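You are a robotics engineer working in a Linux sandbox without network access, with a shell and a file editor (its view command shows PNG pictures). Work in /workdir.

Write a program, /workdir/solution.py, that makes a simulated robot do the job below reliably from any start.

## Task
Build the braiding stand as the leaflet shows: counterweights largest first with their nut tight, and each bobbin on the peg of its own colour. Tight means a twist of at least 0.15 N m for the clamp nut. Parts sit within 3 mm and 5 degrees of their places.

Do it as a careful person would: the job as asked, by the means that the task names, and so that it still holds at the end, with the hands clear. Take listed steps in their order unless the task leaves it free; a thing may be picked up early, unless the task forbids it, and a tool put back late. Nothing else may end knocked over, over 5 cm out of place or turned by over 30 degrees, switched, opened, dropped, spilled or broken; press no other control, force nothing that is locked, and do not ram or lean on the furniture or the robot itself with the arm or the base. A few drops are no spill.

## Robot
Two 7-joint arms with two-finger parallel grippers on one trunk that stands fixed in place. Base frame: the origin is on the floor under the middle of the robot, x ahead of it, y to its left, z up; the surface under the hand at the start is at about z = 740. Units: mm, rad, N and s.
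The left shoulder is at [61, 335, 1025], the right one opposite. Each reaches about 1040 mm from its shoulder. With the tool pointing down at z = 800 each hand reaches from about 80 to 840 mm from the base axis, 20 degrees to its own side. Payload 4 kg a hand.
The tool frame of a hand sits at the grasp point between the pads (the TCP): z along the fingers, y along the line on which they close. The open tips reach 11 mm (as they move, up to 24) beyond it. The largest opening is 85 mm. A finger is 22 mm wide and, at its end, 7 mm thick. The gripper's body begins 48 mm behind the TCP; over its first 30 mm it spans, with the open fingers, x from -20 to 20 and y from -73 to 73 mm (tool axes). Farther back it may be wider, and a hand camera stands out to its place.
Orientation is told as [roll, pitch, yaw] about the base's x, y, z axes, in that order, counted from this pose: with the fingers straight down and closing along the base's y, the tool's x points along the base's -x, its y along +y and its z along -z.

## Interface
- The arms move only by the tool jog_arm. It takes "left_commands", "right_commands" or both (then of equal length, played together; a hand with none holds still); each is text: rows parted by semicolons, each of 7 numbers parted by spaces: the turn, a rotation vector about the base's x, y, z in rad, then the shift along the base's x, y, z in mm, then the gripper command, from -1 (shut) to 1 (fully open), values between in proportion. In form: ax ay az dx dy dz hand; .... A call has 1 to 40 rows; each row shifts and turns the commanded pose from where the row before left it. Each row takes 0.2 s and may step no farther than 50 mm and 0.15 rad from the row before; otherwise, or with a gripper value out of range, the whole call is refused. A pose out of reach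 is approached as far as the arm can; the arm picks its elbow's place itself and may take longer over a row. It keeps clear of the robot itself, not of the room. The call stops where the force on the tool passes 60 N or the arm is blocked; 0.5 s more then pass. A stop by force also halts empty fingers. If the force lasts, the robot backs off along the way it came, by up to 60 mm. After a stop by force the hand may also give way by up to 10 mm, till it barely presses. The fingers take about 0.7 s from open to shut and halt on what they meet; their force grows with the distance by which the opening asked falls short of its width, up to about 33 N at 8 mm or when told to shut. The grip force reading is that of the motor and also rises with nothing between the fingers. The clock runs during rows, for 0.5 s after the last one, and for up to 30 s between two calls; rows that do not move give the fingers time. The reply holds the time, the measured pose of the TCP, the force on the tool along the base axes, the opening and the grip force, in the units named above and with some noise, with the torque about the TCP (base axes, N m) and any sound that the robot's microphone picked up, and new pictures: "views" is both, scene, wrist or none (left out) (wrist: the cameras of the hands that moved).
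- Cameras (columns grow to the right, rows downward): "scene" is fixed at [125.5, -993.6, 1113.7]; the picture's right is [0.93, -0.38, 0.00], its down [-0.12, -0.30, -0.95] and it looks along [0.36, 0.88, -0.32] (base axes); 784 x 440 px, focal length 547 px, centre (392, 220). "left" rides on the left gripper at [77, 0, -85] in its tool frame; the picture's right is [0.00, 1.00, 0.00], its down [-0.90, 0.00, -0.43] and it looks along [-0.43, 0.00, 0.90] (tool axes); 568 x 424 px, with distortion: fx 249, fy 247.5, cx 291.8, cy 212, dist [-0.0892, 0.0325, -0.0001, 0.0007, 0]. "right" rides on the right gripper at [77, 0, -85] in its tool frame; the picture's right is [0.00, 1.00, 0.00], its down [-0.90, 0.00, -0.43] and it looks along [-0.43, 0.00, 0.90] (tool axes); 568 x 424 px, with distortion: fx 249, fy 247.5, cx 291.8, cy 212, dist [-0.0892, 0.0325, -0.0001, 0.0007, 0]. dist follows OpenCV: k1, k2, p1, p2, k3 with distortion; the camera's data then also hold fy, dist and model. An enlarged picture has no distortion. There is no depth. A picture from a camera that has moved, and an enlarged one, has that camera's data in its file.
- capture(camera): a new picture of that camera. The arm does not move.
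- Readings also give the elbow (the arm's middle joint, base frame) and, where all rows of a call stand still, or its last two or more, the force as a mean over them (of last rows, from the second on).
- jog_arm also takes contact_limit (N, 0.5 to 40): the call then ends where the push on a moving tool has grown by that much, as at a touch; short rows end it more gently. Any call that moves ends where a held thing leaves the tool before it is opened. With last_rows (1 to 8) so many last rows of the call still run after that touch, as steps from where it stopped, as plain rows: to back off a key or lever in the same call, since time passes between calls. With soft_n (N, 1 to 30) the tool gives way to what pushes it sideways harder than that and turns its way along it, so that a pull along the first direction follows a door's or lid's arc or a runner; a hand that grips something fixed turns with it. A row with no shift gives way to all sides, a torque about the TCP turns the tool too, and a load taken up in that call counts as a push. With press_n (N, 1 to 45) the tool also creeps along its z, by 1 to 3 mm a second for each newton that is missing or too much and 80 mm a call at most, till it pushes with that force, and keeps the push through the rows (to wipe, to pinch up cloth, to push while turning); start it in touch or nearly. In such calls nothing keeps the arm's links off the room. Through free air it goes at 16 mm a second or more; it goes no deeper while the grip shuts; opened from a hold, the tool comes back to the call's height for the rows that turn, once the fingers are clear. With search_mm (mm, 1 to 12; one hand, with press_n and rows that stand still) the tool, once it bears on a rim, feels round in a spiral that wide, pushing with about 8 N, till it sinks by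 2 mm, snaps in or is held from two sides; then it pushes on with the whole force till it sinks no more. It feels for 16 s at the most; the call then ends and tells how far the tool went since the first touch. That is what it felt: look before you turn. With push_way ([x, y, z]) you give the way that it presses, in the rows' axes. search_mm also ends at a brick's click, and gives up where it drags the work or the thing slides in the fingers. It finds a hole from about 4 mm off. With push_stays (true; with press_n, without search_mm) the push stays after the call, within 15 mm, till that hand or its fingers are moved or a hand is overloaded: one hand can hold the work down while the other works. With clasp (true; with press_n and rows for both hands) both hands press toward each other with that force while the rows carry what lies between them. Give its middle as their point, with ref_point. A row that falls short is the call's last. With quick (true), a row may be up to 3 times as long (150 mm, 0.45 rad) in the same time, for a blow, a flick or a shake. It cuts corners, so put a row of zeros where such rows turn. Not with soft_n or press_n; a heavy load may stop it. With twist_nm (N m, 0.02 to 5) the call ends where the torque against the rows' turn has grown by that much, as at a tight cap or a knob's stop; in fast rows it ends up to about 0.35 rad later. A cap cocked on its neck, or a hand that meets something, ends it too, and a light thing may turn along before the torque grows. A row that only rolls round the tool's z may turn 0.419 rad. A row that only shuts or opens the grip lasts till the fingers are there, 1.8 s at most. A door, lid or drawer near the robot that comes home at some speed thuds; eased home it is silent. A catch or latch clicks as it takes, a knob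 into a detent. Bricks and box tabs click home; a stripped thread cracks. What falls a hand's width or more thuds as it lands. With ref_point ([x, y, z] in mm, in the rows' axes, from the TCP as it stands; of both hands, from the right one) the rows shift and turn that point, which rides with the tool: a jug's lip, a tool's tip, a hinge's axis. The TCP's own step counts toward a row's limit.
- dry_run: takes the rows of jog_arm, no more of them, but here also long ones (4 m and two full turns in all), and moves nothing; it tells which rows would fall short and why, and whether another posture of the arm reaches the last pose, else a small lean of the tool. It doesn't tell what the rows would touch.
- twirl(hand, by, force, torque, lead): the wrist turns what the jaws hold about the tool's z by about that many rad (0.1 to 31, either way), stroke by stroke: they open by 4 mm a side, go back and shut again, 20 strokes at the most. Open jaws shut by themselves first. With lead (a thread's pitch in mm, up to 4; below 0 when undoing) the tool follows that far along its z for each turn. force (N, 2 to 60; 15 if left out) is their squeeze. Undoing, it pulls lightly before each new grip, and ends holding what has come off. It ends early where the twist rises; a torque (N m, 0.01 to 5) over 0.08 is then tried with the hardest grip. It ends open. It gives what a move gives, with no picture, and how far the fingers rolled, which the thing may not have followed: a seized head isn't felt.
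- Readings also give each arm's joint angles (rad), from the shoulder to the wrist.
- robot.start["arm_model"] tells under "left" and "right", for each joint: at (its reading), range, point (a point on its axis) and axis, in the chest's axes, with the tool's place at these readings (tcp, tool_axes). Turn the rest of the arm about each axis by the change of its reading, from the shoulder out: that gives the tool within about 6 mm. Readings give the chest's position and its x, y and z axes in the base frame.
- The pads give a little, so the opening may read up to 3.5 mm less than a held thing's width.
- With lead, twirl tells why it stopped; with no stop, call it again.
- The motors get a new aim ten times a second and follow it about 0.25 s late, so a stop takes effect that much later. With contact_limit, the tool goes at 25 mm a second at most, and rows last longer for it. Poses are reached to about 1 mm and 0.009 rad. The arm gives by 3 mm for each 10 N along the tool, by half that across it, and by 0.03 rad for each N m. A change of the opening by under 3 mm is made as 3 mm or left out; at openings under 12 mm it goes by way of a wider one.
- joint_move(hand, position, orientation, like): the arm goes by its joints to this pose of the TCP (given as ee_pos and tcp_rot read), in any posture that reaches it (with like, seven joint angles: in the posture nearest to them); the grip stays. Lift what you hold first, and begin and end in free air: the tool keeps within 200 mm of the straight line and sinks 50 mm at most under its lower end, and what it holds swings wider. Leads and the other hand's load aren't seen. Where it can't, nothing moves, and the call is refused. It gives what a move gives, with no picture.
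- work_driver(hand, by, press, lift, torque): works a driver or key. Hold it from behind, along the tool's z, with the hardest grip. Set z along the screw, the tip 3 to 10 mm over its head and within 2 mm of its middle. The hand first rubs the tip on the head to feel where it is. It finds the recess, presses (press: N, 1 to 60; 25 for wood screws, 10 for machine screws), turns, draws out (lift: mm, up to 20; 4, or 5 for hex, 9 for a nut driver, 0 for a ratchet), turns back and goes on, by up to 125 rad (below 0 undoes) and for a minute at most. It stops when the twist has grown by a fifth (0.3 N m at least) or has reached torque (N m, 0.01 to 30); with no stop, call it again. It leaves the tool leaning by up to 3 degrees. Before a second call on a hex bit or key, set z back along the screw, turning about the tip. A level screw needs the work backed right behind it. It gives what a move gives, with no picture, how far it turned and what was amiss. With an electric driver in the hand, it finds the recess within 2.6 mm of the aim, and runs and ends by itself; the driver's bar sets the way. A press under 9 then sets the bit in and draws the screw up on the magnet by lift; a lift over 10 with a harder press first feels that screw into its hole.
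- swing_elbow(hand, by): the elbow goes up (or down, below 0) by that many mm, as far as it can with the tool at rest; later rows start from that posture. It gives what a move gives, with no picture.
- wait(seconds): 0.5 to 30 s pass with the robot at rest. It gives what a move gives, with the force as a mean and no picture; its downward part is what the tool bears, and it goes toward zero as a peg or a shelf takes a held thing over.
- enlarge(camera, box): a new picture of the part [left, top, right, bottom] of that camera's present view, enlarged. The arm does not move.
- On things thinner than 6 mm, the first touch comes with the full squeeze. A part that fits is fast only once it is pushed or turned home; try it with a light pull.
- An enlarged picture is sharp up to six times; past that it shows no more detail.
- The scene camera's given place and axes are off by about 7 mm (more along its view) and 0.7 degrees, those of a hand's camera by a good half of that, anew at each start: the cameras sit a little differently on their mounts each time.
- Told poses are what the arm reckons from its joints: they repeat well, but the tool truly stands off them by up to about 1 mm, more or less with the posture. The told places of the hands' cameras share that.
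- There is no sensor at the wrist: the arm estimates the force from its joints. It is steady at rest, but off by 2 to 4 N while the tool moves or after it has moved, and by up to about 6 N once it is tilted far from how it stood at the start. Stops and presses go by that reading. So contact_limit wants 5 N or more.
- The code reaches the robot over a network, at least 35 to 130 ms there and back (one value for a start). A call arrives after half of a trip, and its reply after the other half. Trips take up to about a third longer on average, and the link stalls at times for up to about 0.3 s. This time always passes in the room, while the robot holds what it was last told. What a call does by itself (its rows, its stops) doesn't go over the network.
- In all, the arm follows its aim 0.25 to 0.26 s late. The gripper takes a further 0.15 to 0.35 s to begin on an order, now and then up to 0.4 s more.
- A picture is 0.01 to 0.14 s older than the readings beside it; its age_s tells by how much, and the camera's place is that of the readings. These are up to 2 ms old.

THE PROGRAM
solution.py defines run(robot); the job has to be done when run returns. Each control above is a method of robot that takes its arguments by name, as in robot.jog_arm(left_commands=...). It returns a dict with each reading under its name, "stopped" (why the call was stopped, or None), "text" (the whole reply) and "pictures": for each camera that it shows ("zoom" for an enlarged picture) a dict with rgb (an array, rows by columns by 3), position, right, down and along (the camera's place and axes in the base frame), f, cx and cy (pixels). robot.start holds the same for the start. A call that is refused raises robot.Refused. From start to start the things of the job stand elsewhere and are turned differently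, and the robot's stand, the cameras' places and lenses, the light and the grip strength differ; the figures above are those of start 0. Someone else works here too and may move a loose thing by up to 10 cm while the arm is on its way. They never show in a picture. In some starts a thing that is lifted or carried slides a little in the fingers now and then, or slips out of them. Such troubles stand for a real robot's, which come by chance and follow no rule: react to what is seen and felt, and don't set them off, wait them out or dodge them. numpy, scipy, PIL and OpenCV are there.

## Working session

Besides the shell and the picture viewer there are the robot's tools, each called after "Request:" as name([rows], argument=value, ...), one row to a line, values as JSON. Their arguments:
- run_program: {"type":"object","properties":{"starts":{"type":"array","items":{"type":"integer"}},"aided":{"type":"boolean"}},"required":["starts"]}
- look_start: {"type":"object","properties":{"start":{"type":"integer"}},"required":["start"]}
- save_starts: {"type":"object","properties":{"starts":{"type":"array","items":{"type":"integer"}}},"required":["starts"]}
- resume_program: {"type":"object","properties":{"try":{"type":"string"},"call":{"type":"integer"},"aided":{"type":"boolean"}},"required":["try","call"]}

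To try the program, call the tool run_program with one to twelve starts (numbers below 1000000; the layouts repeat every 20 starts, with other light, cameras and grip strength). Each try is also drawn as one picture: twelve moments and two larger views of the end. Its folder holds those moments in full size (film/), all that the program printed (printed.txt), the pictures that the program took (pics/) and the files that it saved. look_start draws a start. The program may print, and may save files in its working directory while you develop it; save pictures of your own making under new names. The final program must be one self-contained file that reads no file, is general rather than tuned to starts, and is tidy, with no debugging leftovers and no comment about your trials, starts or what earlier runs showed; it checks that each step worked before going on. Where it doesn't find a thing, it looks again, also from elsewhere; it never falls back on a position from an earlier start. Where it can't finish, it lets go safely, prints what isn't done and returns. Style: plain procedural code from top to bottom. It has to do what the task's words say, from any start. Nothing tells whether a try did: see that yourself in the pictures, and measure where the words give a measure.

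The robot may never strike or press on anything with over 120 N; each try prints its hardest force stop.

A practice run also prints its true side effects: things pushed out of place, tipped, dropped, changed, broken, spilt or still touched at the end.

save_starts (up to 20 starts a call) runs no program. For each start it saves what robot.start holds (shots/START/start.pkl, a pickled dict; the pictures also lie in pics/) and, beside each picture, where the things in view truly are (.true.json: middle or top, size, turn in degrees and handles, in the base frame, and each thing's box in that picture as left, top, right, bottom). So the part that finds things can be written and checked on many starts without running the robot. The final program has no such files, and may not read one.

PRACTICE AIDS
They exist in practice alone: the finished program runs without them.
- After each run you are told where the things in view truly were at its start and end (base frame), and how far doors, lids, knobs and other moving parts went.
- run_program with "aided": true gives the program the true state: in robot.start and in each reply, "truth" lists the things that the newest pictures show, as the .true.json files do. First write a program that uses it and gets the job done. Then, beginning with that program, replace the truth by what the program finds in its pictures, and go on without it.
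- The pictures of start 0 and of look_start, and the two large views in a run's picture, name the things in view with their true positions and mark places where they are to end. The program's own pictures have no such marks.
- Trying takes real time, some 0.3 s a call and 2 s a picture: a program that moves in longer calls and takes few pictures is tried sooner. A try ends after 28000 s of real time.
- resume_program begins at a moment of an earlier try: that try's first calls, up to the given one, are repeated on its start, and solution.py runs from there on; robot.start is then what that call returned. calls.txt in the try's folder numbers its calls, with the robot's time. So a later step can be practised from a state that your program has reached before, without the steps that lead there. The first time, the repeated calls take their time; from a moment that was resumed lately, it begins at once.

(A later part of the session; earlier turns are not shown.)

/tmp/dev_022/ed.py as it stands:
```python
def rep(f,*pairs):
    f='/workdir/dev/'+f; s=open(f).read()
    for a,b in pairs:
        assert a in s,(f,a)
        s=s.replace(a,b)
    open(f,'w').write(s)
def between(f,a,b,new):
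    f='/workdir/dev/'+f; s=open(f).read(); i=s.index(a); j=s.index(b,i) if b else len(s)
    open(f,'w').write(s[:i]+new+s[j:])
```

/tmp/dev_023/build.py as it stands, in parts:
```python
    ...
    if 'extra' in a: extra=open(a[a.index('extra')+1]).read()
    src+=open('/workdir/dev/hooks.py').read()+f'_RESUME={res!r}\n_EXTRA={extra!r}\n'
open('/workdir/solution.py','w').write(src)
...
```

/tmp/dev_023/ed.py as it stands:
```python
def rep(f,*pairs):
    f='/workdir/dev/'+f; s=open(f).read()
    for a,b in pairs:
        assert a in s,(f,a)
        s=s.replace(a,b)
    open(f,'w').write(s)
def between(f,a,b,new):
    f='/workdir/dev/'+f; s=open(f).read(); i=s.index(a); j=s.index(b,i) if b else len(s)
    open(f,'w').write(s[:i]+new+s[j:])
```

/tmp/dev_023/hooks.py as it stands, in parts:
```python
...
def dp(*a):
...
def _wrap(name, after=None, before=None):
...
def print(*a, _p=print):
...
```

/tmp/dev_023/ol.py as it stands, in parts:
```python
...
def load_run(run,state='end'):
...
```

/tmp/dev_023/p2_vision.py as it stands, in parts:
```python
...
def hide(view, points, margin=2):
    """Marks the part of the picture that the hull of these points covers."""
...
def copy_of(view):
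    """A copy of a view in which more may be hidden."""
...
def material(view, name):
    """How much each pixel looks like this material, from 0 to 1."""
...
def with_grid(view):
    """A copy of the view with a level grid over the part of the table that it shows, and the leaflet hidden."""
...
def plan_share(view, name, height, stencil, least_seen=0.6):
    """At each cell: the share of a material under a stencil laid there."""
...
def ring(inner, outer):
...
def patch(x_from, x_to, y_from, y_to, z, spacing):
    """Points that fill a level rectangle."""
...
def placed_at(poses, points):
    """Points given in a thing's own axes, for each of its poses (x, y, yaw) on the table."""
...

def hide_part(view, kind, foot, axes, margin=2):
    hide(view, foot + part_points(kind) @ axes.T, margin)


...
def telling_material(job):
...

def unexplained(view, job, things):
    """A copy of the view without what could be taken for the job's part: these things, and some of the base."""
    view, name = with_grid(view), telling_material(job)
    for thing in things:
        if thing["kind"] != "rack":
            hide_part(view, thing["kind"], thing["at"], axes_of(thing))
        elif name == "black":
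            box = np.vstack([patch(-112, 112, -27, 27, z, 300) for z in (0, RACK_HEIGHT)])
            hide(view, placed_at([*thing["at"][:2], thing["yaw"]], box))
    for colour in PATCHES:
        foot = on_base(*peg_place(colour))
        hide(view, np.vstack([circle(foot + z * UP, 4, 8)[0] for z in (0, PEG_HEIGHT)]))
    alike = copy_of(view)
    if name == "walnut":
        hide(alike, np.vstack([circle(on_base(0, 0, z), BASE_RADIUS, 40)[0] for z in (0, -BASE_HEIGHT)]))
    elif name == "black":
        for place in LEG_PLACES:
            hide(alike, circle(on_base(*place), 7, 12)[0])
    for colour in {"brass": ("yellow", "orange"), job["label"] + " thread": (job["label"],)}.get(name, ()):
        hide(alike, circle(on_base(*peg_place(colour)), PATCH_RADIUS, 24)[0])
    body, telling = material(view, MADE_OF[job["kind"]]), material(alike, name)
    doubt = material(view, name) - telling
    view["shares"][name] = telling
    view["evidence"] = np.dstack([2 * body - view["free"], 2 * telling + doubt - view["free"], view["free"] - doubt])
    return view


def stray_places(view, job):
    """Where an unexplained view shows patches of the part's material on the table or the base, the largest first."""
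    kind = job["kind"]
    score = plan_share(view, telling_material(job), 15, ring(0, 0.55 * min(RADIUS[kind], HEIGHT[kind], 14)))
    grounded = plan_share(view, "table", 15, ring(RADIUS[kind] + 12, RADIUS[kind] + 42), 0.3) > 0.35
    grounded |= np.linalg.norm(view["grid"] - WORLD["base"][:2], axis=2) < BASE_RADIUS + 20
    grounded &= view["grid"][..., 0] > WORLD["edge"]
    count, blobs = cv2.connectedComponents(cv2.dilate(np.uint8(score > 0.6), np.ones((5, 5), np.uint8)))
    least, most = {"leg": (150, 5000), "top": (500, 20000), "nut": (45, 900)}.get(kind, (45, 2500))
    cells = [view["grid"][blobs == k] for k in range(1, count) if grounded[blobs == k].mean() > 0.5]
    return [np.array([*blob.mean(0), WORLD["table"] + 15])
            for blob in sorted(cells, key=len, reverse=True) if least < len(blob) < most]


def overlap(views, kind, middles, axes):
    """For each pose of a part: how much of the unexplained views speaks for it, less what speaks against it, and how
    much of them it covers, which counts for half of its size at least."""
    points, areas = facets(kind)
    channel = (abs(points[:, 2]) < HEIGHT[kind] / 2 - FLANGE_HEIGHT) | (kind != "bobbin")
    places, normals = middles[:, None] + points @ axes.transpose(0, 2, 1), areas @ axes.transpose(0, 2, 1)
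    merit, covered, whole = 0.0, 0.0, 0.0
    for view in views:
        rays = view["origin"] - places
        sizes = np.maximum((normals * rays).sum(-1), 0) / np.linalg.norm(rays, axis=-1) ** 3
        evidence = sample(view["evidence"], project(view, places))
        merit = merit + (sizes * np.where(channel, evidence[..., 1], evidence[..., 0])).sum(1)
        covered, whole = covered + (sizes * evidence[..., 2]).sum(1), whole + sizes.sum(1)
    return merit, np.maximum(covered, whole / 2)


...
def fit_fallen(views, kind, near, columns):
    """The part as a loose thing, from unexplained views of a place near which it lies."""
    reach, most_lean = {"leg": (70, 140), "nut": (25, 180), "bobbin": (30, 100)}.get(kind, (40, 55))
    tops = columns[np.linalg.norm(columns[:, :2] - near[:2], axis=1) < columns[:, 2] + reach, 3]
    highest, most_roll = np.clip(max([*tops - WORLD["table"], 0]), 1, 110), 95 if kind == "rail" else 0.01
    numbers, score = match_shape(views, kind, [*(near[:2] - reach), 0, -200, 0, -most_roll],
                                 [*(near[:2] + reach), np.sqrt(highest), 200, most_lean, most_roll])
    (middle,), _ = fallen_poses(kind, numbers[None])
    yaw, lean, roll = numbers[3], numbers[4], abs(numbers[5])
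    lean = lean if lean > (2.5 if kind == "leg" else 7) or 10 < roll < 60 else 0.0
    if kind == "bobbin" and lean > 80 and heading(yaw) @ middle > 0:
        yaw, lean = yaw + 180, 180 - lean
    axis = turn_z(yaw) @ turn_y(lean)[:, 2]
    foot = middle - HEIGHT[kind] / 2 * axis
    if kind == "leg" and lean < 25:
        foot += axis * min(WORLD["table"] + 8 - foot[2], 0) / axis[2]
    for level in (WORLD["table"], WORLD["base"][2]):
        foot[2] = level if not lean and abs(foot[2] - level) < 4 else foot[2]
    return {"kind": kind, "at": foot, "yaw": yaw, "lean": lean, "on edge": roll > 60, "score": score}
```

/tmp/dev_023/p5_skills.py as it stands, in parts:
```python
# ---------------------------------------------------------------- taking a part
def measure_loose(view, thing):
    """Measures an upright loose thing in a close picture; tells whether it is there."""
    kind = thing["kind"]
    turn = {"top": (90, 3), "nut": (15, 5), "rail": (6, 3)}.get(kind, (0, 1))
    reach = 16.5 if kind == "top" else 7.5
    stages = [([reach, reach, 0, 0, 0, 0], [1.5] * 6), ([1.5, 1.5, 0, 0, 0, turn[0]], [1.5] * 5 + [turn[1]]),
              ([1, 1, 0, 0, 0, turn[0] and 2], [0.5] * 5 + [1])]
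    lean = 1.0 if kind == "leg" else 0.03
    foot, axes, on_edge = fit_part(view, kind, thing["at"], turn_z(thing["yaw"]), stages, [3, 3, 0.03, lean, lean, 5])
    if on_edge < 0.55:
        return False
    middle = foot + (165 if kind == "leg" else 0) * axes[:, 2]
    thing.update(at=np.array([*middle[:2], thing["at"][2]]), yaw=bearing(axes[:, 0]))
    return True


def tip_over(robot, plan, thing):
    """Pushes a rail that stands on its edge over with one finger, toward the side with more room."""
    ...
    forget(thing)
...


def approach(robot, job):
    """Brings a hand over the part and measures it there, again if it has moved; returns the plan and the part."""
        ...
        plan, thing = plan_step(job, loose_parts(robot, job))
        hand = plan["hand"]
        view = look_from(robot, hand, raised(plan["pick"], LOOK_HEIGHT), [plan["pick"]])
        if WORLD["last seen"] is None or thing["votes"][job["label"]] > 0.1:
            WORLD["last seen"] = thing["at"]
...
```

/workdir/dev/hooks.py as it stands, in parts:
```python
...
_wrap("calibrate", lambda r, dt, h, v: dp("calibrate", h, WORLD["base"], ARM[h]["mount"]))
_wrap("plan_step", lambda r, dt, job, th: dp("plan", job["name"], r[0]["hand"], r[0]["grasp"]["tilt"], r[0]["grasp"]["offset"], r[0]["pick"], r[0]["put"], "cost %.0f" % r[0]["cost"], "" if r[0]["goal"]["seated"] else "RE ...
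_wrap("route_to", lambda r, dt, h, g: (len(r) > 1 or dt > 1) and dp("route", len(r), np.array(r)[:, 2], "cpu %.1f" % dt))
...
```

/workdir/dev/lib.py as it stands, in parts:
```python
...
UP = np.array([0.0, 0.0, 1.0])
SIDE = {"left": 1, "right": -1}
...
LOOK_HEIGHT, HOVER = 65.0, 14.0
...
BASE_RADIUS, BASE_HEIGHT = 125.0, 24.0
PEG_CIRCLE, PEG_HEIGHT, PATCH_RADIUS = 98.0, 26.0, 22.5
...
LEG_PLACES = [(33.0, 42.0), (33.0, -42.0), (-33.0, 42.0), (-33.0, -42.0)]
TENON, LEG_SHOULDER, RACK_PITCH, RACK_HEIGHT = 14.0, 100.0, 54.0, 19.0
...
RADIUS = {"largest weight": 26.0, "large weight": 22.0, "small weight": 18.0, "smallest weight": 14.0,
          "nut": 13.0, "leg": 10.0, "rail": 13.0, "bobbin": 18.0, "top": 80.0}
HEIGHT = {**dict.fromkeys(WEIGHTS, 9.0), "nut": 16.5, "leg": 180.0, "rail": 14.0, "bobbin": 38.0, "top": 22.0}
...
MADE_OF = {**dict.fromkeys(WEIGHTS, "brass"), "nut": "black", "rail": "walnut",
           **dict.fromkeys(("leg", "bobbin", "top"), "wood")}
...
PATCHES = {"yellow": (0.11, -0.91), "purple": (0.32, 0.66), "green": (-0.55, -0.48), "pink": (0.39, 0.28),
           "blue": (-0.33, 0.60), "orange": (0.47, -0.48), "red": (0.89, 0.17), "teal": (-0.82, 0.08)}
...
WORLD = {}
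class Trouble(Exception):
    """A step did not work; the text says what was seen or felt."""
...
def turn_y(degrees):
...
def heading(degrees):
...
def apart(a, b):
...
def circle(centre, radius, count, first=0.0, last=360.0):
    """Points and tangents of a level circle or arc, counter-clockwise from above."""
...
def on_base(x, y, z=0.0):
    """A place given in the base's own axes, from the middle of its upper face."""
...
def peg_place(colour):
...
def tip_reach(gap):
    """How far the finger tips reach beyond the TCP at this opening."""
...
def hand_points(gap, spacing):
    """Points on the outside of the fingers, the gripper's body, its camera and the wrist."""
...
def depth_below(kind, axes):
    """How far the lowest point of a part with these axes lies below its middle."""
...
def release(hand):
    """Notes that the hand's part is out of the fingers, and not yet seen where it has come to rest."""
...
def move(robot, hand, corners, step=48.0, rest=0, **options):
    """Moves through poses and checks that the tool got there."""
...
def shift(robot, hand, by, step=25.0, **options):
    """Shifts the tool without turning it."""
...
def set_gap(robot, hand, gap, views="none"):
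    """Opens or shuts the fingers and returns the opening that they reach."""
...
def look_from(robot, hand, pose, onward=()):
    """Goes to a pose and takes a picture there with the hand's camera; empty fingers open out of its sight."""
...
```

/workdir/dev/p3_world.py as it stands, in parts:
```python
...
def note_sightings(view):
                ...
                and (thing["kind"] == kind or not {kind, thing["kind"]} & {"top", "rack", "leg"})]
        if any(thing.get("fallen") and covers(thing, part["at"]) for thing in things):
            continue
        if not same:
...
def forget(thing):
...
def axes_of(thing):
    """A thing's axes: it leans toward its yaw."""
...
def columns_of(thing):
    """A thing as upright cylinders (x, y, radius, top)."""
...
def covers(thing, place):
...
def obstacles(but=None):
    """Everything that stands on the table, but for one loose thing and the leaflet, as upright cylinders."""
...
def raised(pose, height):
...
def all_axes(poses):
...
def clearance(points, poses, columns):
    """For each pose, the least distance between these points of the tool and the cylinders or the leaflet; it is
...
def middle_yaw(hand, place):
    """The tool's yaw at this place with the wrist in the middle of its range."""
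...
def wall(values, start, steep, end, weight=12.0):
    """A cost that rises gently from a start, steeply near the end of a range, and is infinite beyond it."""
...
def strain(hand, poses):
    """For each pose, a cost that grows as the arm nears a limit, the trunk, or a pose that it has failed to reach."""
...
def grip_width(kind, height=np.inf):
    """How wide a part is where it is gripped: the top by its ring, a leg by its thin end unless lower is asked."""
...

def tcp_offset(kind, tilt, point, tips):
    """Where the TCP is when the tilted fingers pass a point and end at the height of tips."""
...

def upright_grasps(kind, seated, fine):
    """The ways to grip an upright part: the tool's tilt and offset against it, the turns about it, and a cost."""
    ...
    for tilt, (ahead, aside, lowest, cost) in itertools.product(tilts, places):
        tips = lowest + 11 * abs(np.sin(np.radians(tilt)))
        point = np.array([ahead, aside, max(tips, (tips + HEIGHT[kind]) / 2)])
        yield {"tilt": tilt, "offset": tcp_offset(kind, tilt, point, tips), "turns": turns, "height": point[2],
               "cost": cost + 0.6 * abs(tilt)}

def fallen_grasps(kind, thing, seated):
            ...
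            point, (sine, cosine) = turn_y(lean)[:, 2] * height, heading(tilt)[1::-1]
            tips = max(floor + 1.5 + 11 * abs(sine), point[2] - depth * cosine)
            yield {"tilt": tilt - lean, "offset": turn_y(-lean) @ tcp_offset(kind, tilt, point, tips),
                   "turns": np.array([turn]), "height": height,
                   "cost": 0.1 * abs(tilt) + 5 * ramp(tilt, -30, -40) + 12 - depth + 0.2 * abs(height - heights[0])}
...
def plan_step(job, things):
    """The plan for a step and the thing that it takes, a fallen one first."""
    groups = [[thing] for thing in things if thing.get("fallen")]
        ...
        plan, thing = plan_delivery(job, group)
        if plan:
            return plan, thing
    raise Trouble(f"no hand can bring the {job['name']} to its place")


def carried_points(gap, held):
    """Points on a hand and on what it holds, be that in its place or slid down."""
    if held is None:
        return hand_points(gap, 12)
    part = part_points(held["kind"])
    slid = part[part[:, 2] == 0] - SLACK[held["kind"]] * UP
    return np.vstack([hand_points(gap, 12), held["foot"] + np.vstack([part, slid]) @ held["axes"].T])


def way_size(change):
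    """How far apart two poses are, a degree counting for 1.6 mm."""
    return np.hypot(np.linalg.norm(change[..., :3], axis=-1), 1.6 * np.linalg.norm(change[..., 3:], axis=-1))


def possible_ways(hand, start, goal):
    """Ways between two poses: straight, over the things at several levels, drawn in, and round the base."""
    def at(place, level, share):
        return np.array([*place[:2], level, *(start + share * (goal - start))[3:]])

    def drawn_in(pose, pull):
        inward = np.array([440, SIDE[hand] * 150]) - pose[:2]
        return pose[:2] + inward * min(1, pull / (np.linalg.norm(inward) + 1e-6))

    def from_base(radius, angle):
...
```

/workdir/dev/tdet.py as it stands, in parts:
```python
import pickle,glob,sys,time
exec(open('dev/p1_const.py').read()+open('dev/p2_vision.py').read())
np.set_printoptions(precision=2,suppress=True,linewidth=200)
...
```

```bash
cd /workdir; cat > /tmp/e.py <<'E'
exec(open('/workdir/dev/ed.py').read())
between('p2_vision.py','def unexplained','def overlap','''def unexplained(view, job, things):
    """A copy of the view without what could be taken for the job's part: these things, and some of the base. Thread
    shows plainly against the top, on which a bobbin may have landed."""
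    view, name = with_grid(view), telling_material(job)
    view["trays"] = [thing for thing in things if thing["kind"] == "top" and job["kind"] == "bobbin"]
    for thing in things:
        if thing["kind"] == "rack" and name == "black":
            box = np.vstack([patch(-112, 112, -27, 27, z, 300) for z in (0, RACK_HEIGHT)])
            hide(view, placed_at([*thing["at"][:2], thing["yaw"]], box))
        elif thing["kind"] != "rack" and not any(thing is tray for tray in view["trays"]):
            hide_part(view, thing["kind"], thing["at"], axes_of(thing))
    for colour in PATCHES:
        foot = on_base(*peg_place(colour))
        hide(view, np.vstack([circle(foot + z * UP, 4, 8)[0] for z in (0, PEG_HEIGHT)]))
    alike, bare = copy_of(view), copy_of(view)
    for tray in view["trays"]:
        hide_part(bare, "top", tray["at"], axes_of(tray))
    if name == "walnut":
        hide(alike, np.vstack([circle(on_base(0, 0, z), BASE_RADIUS, 40)[0] for z in (0, -BASE_HEIGHT)]))
    elif name == "black":
        for place in LEG_PLACES:
            hide(alike, circle(on_base(*place), 7, 12)[0])
    for colour in {"brass": ("yellow", "orange"), job["label"] + " thread": (job["label"],)}.get(name, ()):
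        hide(alike, circle(on_base(*peg_place(colour)), PATCH_RADIUS, 24)[0])
    body, telling = material(bare, MADE_OF[job["kind"]]), material(alike, name)
    doubt = material(view, name) - telling
    view["shares"][name] = telling
    view["evidence"] = np.dstack([2 * body - bare["free"], 2 * telling + doubt - view["free"], view["free"] - doubt])
    return view


def stray_places(view, job):
    """Where an unexplained view shows patches of the part's material on the table or the base, the largest first."""
    kind = job["kind"]
    score = plan_share(view, telling_material(job), 15, ring(0, 0.55 * min(RADIUS[kind], HEIGHT[kind], 14)))
    grounded = plan_share(view, "table", 15, ring(RADIUS[kind] + 12, RADIUS[kind] + 42), 0.3) > 0.35
    for middle in [WORLD["base"]] + [tray["at"] for tray in view["trays"]]:
        grounded |= np.linalg.norm(view["grid"] - middle[:2], axis=2) < BASE_RADIUS + 20
    grounded &= view["grid"][..., 0] > WORLD["edge"]
    count, blobs = cv2.connectedComponents(cv2.dilate(np.uint8(score > 0.6), np.ones((5, 5), np.uint8)))
    least, most = {"leg": (150, 5000), "top": (500, 20000), "nut": (45, 900)}.get(kind, (45, 2500))
    cells = [view["grid"][blobs == k] for k in range(1, count) if grounded[blobs == k].mean() > 0.5]
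    return [np.array([*blob.mean(0), WORLD["table"] + 15])
            for blob in sorted(cells, key=len, reverse=True) if least < len(blob) < most]


''')
between('p2_vision.py','''    for level in (WORLD["table"], WORLD["base"][2]):''',None,'''    thing = {"kind": kind, "at": foot, "yaw": yaw, "lean": lean, "on edge": roll > 60, "score": score}
    under = (np.linalg.norm(columns[:, :2] - middle[:2], axis=1) < columns[:, 2]) & (columns[:, 3] < middle[2])
    standing = {**thing, "at": np.array([*middle[:2], max([WORLD["table"], *columns[under, 3]])]), "lean": 0.0}
    if kind != "leg" and max(lean, roll) < 25:
        places = [standing["at"] for view in views if measure_loose(view, standing)]
        if len(places) > 1 and apart(places[0], places[-1]) < 2.5:
            return standing
    return thing
''')
s=open('/workdir/dev/p5_skills.py').read(); i=s.index('def measure_loose'); j=s.index('def tip_over'); ml=s[i:j]
open('/workdir/dev/p5_skills.py','w').write(s[:i]+s[j:])
rep('p2_vision.py',('def hide_part(view',ml+'def hide_part(view'))
rep('p3_world.py',
('''        if any(thing.get("fallen") and covers(thing, part["at"]) for thing in things):
''','''        if any((thing.get("fallen") or thing["kind"] == "top" != kind) and covers(thing, part["at"]) for thing in things):
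'''))
between('p3_world.py','def tcp_offset','def upright_grasps','''def tcp_offset(kind, tilt, point, lowest):
    """Where the TCP is when the tilted fingers reach down to a height, with as much pad before a point as behind it."""
    cosine, sine = heading(max(abs(tilt), 0.01))[:2]
    depth, reach = point[2] - lowest, tip_reach(grip_width(kind))
    behind = depth * sine / cosine
    before = min(depth * cosine / sine, 22 / cosine - behind)
    ahead = np.sign(tilt) * ((before - behind) / 2 - 11 * cosine + reach * sine)
    return point + [ahead, 0, 11 * sine + reach * cosine - depth]


''')
rep('p3_world.py',
('''        tips = lowest + 11 * abs(np.sin(np.radians(tilt)))
        point = np.array([ahead, aside, max(tips, (tips + HEIGHT[kind]) / 2)])
        yield {"tilt": tilt, "offset": tcp_offset(kind, tilt, point, tips), "turns": turns, "height": point[2],
''','''        tips = lowest + 11 * abs(heading(tilt)[1])
        point = np.array([ahead, aside, min((tips + HEIGHT[kind]) / 2, HEIGHT[kind] - 2.5)])
        yield {"tilt": tilt, "offset": tcp_offset(kind, tilt, point, lowest), "turns": turns, "height": point[2],
'''),
('''            tips = max(floor + 1.5 + 11 * abs(sine), point[2] - depth * cosine)
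            yield {"tilt": tilt - lean, "offset": turn_y(-lean) @ tcp_offset(kind, tilt, point, tips),
''','''            lowest = max(floor + 1.5, point[2] - depth * cosine - 11 * abs(sine))
            yield {"tilt": tilt - lean, "offset": turn_y(-lean) @ tcp_offset(kind, tilt, point, lowest),
'''),
('''        if plan:
            return plan, thing
    raise Trouble(f"no hand can bring the {job['name']} to its place")
''','''        if plan:
            return plan, thing
    return None, things[0]


def plan_drag(thing):
    """A hand, a pose with its shut fingers on top of a hemmed-in part, and the shift that gives the part most room."""
    def room(by):
        gaps = np.linalg.norm(own[:, None, :2] + by[:2] - columns[:, :2], axis=2) - own[:, 2:3] - columns[:, 2]
        return min(gaps.min(), (own[:, 0] + by[0]).min() - WORLD["edge"] - 30, 30)

    kind, axes, own, columns = thing["kind"], axes_of(thing), np.array(columns_of(thing)), obstacles(thing)
    middle, depth = thing["at"] + HEIGHT[kind] / 2 * axes[:, 2], depth_below(kind, axes)
    columns, options = columns[columns[:, 3] > middle[2] - depth + 5], []
    by = max(circle(0 * UP, 40, 24)[0], key=lambda by: sum(room(share * by) for share in (0.25, 0.5, 0.75, 1)))
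    for hand in SIDE:
        poses = np.array([(*(middle + depth * UP), middle_yaw(hand, middle) + twist, tilt)
                          for twist in range(-150, 151, 15) for tilt in (0, 15, -15, 30, 45)])
        poses[:, :3] -= tip_reach(0) * all_axes(poses)[:, :, 2]
        gaps = np.min([clearance(hand_points(0, 9), poses + [*share * by, 0, 0], columns) for share in (0, 0.5, 1)], 0)
        costs = strain(hand, poses) + strain(hand, raised(poses, LOOK_HEIGHT)) + wall(gaps, 14, 1, -2, 55)
        costs += 0.5 * abs(poses[:, 4])
        options.append((costs.min(), hand, poses[costs.argmin()]))
    cost, hand, pose = min(options, key=lambda option: option[0])
    if not np.isfinite(cost):
        raise Trouble(f"no hand can get at the {kind}")
    return hand, pose, by
'''),
('''    """The plan for a step and the thing that it takes, a fallen one first."""''','''    """The plan for a step, or None, and the thing that it takes, a fallen one first."""'''))
rep('p5_skills.py',
('''def approach(robot, job):''','''def drag_out(robot, thing):
    """Draws a part that no hand can grip toward free room, with the shut fingers bearing lightly on it."""
    hand, pose, by = plan_drag(thing)
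    look_from(robot, hand, raised(pose, LOOK_HEIGHT), [pose])
    forget(thing)
    set_gap(robot, hand, 0.0)
    move(robot, hand, [raised(pose, 12)], step=15.0)
    if shift(robot, hand, -22 * UP, 3.0, contact_limit=6)["stopped"]:
        shift(robot, hand, by, 3.0, press_n=5, push_way=[0, 0, -1], soft_n=10)
    shift(robot, hand, LOOK_HEIGHT * UP, 10.0)
    release(hand)


def approach(robot, job):'''),
('''        hand = plan["hand"]
        view = look_from(robot, hand, raised(plan["pick"], LOOK_HEIGHT), [plan["pick"]])
''','''        if plan is None:
            drag_out(robot, thing)
            continue
        hand = plan["hand"]
        view = look_from(robot, hand, raised(plan["pick"], LOOK_HEIGHT), [plan["pick"]])
'''))
rep('hooks.py',('_wrap("plan_step", lambda r, dt, job, th: dp(','_wrap("plan_drag", lambda r, dt, th: dp("DRAG", *r))\n_wrap("plan_step", lambda r, dt, job, th: r[0] and dp('))
E
python3 /tmp/e.py; python3 dev/build.py;  awk 'length>120' dev/p*.py; cat > /tmp/t.py <<'E'
exec(open('/workdir/dev/ol.py').read())
for k in ('largest weight','bobbin','leg','top','rail','nut'):
    print(k,[(g['tilt'],g['offset'].round(1).tolist()) for g in upright_grasps(k,False,False) if g['tilt'] in(0,-14,39,60)][::(3 if k in('bobbin','rail') else 2 if k in('leg','top') else 1)])
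L=load_run('022_start9'); WORLD['reply']=L[max(L)]
th=[t for t in WORLD['loose'] if t.get('fallen')][0]; print(th['at'],plan_drag(th))
E
python3 /tmp/t.py; python3 dev/tfall.py 023_start3 023_start16 023_start10 023_start4| cut -c1-150
```

```text
built 2135 lines
        if any((thing.get("fallen") or thing["kind"] == "top" != kind) and covers(thing, part["at"]) for thing in things):
largest weight [(0, [0.0, 0.0, 21.9]), (-14, [-4.2, 0.0, 24.0]), (39, [5.6, 0.0, 24.2]), (60, [9.4, 0.0, 21.1])]
bobbin [(0, [0.0, 0.0, 27.1]), (-14, [-1.7, 0.0, 29.1]), (39, [3.6, 0.0, 28.9]), (60, [-1.2, 0.0, 25.1])]
leg [(0, [0.0, 0.0, 162.5]), (-14, [-1.0, 0.0, 164.4]), (39, [1.2, 0.0, 163.9]), (60, [-6.9, 0.0, 159.8])]
top [(0, [0.0, 49.5, 20.9]), (-14, [-2.4, 49.5, 23.0]), (39, [6.2, 49.5, 23.6]), (60, [2.3, 49.5, 21.0])]
rail [(0, [0.0, 0.0, 25.5]), (-14, [-4.6, 0.0, 27.5]), (39, [8.6, 0.0, 27.1]), (60, [9.5, 0.0, 23.0])]
nut [(0, [0.0, 0.0, 28.0]), (-14, [-4.6, 0.0, 30.0]), (39, [8.6, 0.0, 29.6]), (60, [9.5, 0.0, 25.5])]
[575.85 -65.39 750.15] ('right', array([ 571.7 , -160.12,  777.38,  198.87,   45.  ]), array([-36.96, -15.31,   0.  ]))
_start3 48 largest weight old yaw -65 lean 9 score 0.96 | yaw -86 lean 0 (0) score 0.93 [-0.1 -0.9 -0.3]  1s
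_start3 105 large weight old yaw -73 lean 11 score 0.97 | yaw -88 lean 0 (0) score 0.96 [-0.1  0.1 -0.3]  1s
_start3 126 large weight old yaw 98 lean 11 score 0.98 | yaw 98 lean 0 (0) score 0.98 [ 0.1 -0.7 -0.4]  1s
start16 68 large weight old yaw -171 lean 18 score 0.92 | yaw -172 lean 18 (13) score 0.92 [ 0.3  0.6 -2.9]  1s
start16 128 small weight old yaw -67 lean 15 score 0.94 | yaw -67 lean 0 (0) score 0.94 [-0.6  1.3 -0.7]  1s
start10 344 bobbin old yaw 84 lean 90 score 0.70 | yaw 84 lean 90 (90) score 0.70 [ 0.6  0.6 -0.3]  1s
start10 450 bobbin old yaw 184 lean 90 score 0.78 | yaw -176 lean 90 (90) score 0.77 [ 0.   0.3 -0.2]  1s
start10 581 bobbin old yaw 153 lean 90 score 0.78 | yaw 153 lean 90 (90) score 0.78 [-0.2  0.5 -0.2]  1s
```

```bash
cd /workdir; cat > /tmp/e.py <<'E'
exec(open('/workdir/dev/ed.py').read())
rep('p3_world.py',
('''        if any((thing.get("fallen") or thing["kind"] == "top" != kind) and covers(thing, part["at"]) for thing in things):
''','''        if any(covers(thing, part["at"]) for thing in things if thing.get("fallen") or thing["kind"] == "top" != kind):
'''),
('''for tilt in (0, 15, -15, 30, 45)])
        poses[:, :3] -= tip_reach(0) * all_axes(poses)[:, :, 2]
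''','''for tilt in (0, 15, -15, 30)])
        across, _, along = np.moveaxis(all_axes(poses), 2, 0)
        poses[:, :3] += 11 * np.sign(poses[:, 4:]) * across - tip_reach(0) * along
'''),
('''        gaps = np.min([clearance(hand_points(0, 9), poses + [*share * by, 0, 0], columns) for share in (0, 0.5, 1)], 0)
        costs = strain(hand, poses) + strain(hand, raised(poses, LOOK_HEIGHT)) + wall(gaps, 14, 1, -2, 55)
        costs += 0.5 * abs(poses[:, 4])
''','''        gaps = np.min([clearance(hand_points(0, 9), poses + [*share * by, 0, 0], higher) for share in (0, 0.5, 1)], 0)
        costs = strain(hand, poses) + strain(hand, raised(poses, LOOK_HEIGHT)) + wall(gaps, 14, 1, -2, 55)
        costs += abs(poses[:, 4])
'''),
('''    columns, options = columns[columns[:, 3] > middle[2] - depth + 5], []
''','''    columns, higher, options = *(columns[columns[:, 3] > middle[2] + z] for z in (5 - depth, 1 + depth)), []
'''))
E
python3 /tmp/e.py; python3 dev/build.py;  awk 'length>120' dev/p*.py; python3 /tmp/t.py | tail -1; for r in 022_start9 023_start7 023_start16 023_start5 023_start3; do echo $r; grep "PRINT.*left the" runs/$r/dev.txt | tail -1 | cut -c1-80; ls runs/$r/state_[0-9]*.pkl | sed 's/.*state_//; s/.pkl//' | tr '\n' ' '; echo; done; cat dev/build.py
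```

```text
built 2136 lines
[575.85 -65.39 750.15] ('right', array([ 587.91, -154.57,  784.48,   93.87,    0.  ]), array([-36.96, -15.31,   0.  ]))
022_start9
[132 t305] PRINT leg 4: the leg has left the fingers
024 040 067 082 106 122 135 149 152 155 158 161 164 167 170 173 176 179 182 
023_start7
[281 t758] PRINT purple bobbin: the bobbin has left the fingers
024 043 064 079 097 112 123 141 159 175 194 210 230 249 268 286 333 374 415 456 497 544 585 632 
023_start16
[452 t1168] PRINT red bobbin: the bobbin has left the fingers
024 043 059 083 104 119 144 160 176 198 216 241 263 280 299 316 332 349 367 386 406 421 442 457 516 575 634 685 744 798 
023_start5
[457 t1227] PRINT pink bobbin: the bobbin has left the fingers
024 039 065 080 097 115 130 145 163 183 202 217 234 254 270 292 311 333 353 368 387 406 421 446 462 701 948 
023_start3
[91 t209] PRINT large weight: the large weight has left the fingers
024 039 063 081 096 117 131 136 141 146 151 156 161 166 171 176 181 
"""build.py [clean] | [resume RUN CALL] [extra FILE]"""
import sys,glob,base64,zlib
a=sys.argv[1:]
src=''.join(open(f).read().rstrip('\n')+'\n\n\n' for f in sorted(glob.glob('/workdir/dev/p[0-9]_*.py'))).rstrip('\n')+'\n'
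open('/workdir/dev/lib.py','w').write(src)
if 'clean' not in a:
    res=None; extra=''
    if 'resume' in a:
        run,call=a[a.index('resume')+1:][:2]
        res=(int(call),base64.b64encode(zlib.compress(open(f'/workdir/runs/{run}/state_{int(call):03d}.pkl','rb').read())).decode())
    if 'extra' in a: extra=open(a[a.index('extra')+1]).read()
    src+=open('/workdir/dev/hooks.py').read()+f'_RESUME={res!r}\n_EXTRA={extra!r}\n'
open('/workdir/solution.py','w').write(src)
compile(src,'solution.py','exec'); print('built',src.count('\n'),'lines')
```

```bash
cd /workdir; ls; ls dev; wc -l dev/*.py solution.py; ls runs 2>/dev/null | tail -30
```

```text
dev
pics
runs
shots
solution.py
start0
tile.py
build.py
collect.py
dv.py
ed.py
hooks.py
lib.py
lib0.py
mont.py
ol.py
p1_const.py
p2_vision.py
p3_world.py
p4_motion.py
p5_skills.py
sh.sh
tcal.py
tdet.py
tfall.py
theld.py
tplan.py
x_drop.py
    14 dev/build.py
    50 dev/collect.py
    23 dev/dv.py
     9 dev/ed.py
    99 dev/hooks.py
  2035 dev/lib.py
    45 dev/lib0.py
    16 dev/mont.py
    24 dev/ol.py
   201 dev/p1_const.py
   632 dev/p2_vision.py
   474 dev/p3_world.py
   283 dev/p4_motion.py
   437 dev/p5_skills.py
    18 dev/tcal.py
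    36 dev/tdet.py
    24 dev/tfall.py
    34 dev/theld.py
    14 dev/tplan.py
    20 dev/x_drop.py
  2136 solution.py
  6624 total
019_start52
019_start56
020_start42
020_start44
020_start45
020_start51
020_start54
020_start55
020_start57
020_start58
021_start0
021_start1
021_start13
021_start2
021_start3
021_start6
021_start8
021_start9
022_start0
022_start1
022_start13
022_start2
022_start6
022_start9
023_start10
023_start16
023_start3
023_start4
023_start5
023_start7
```

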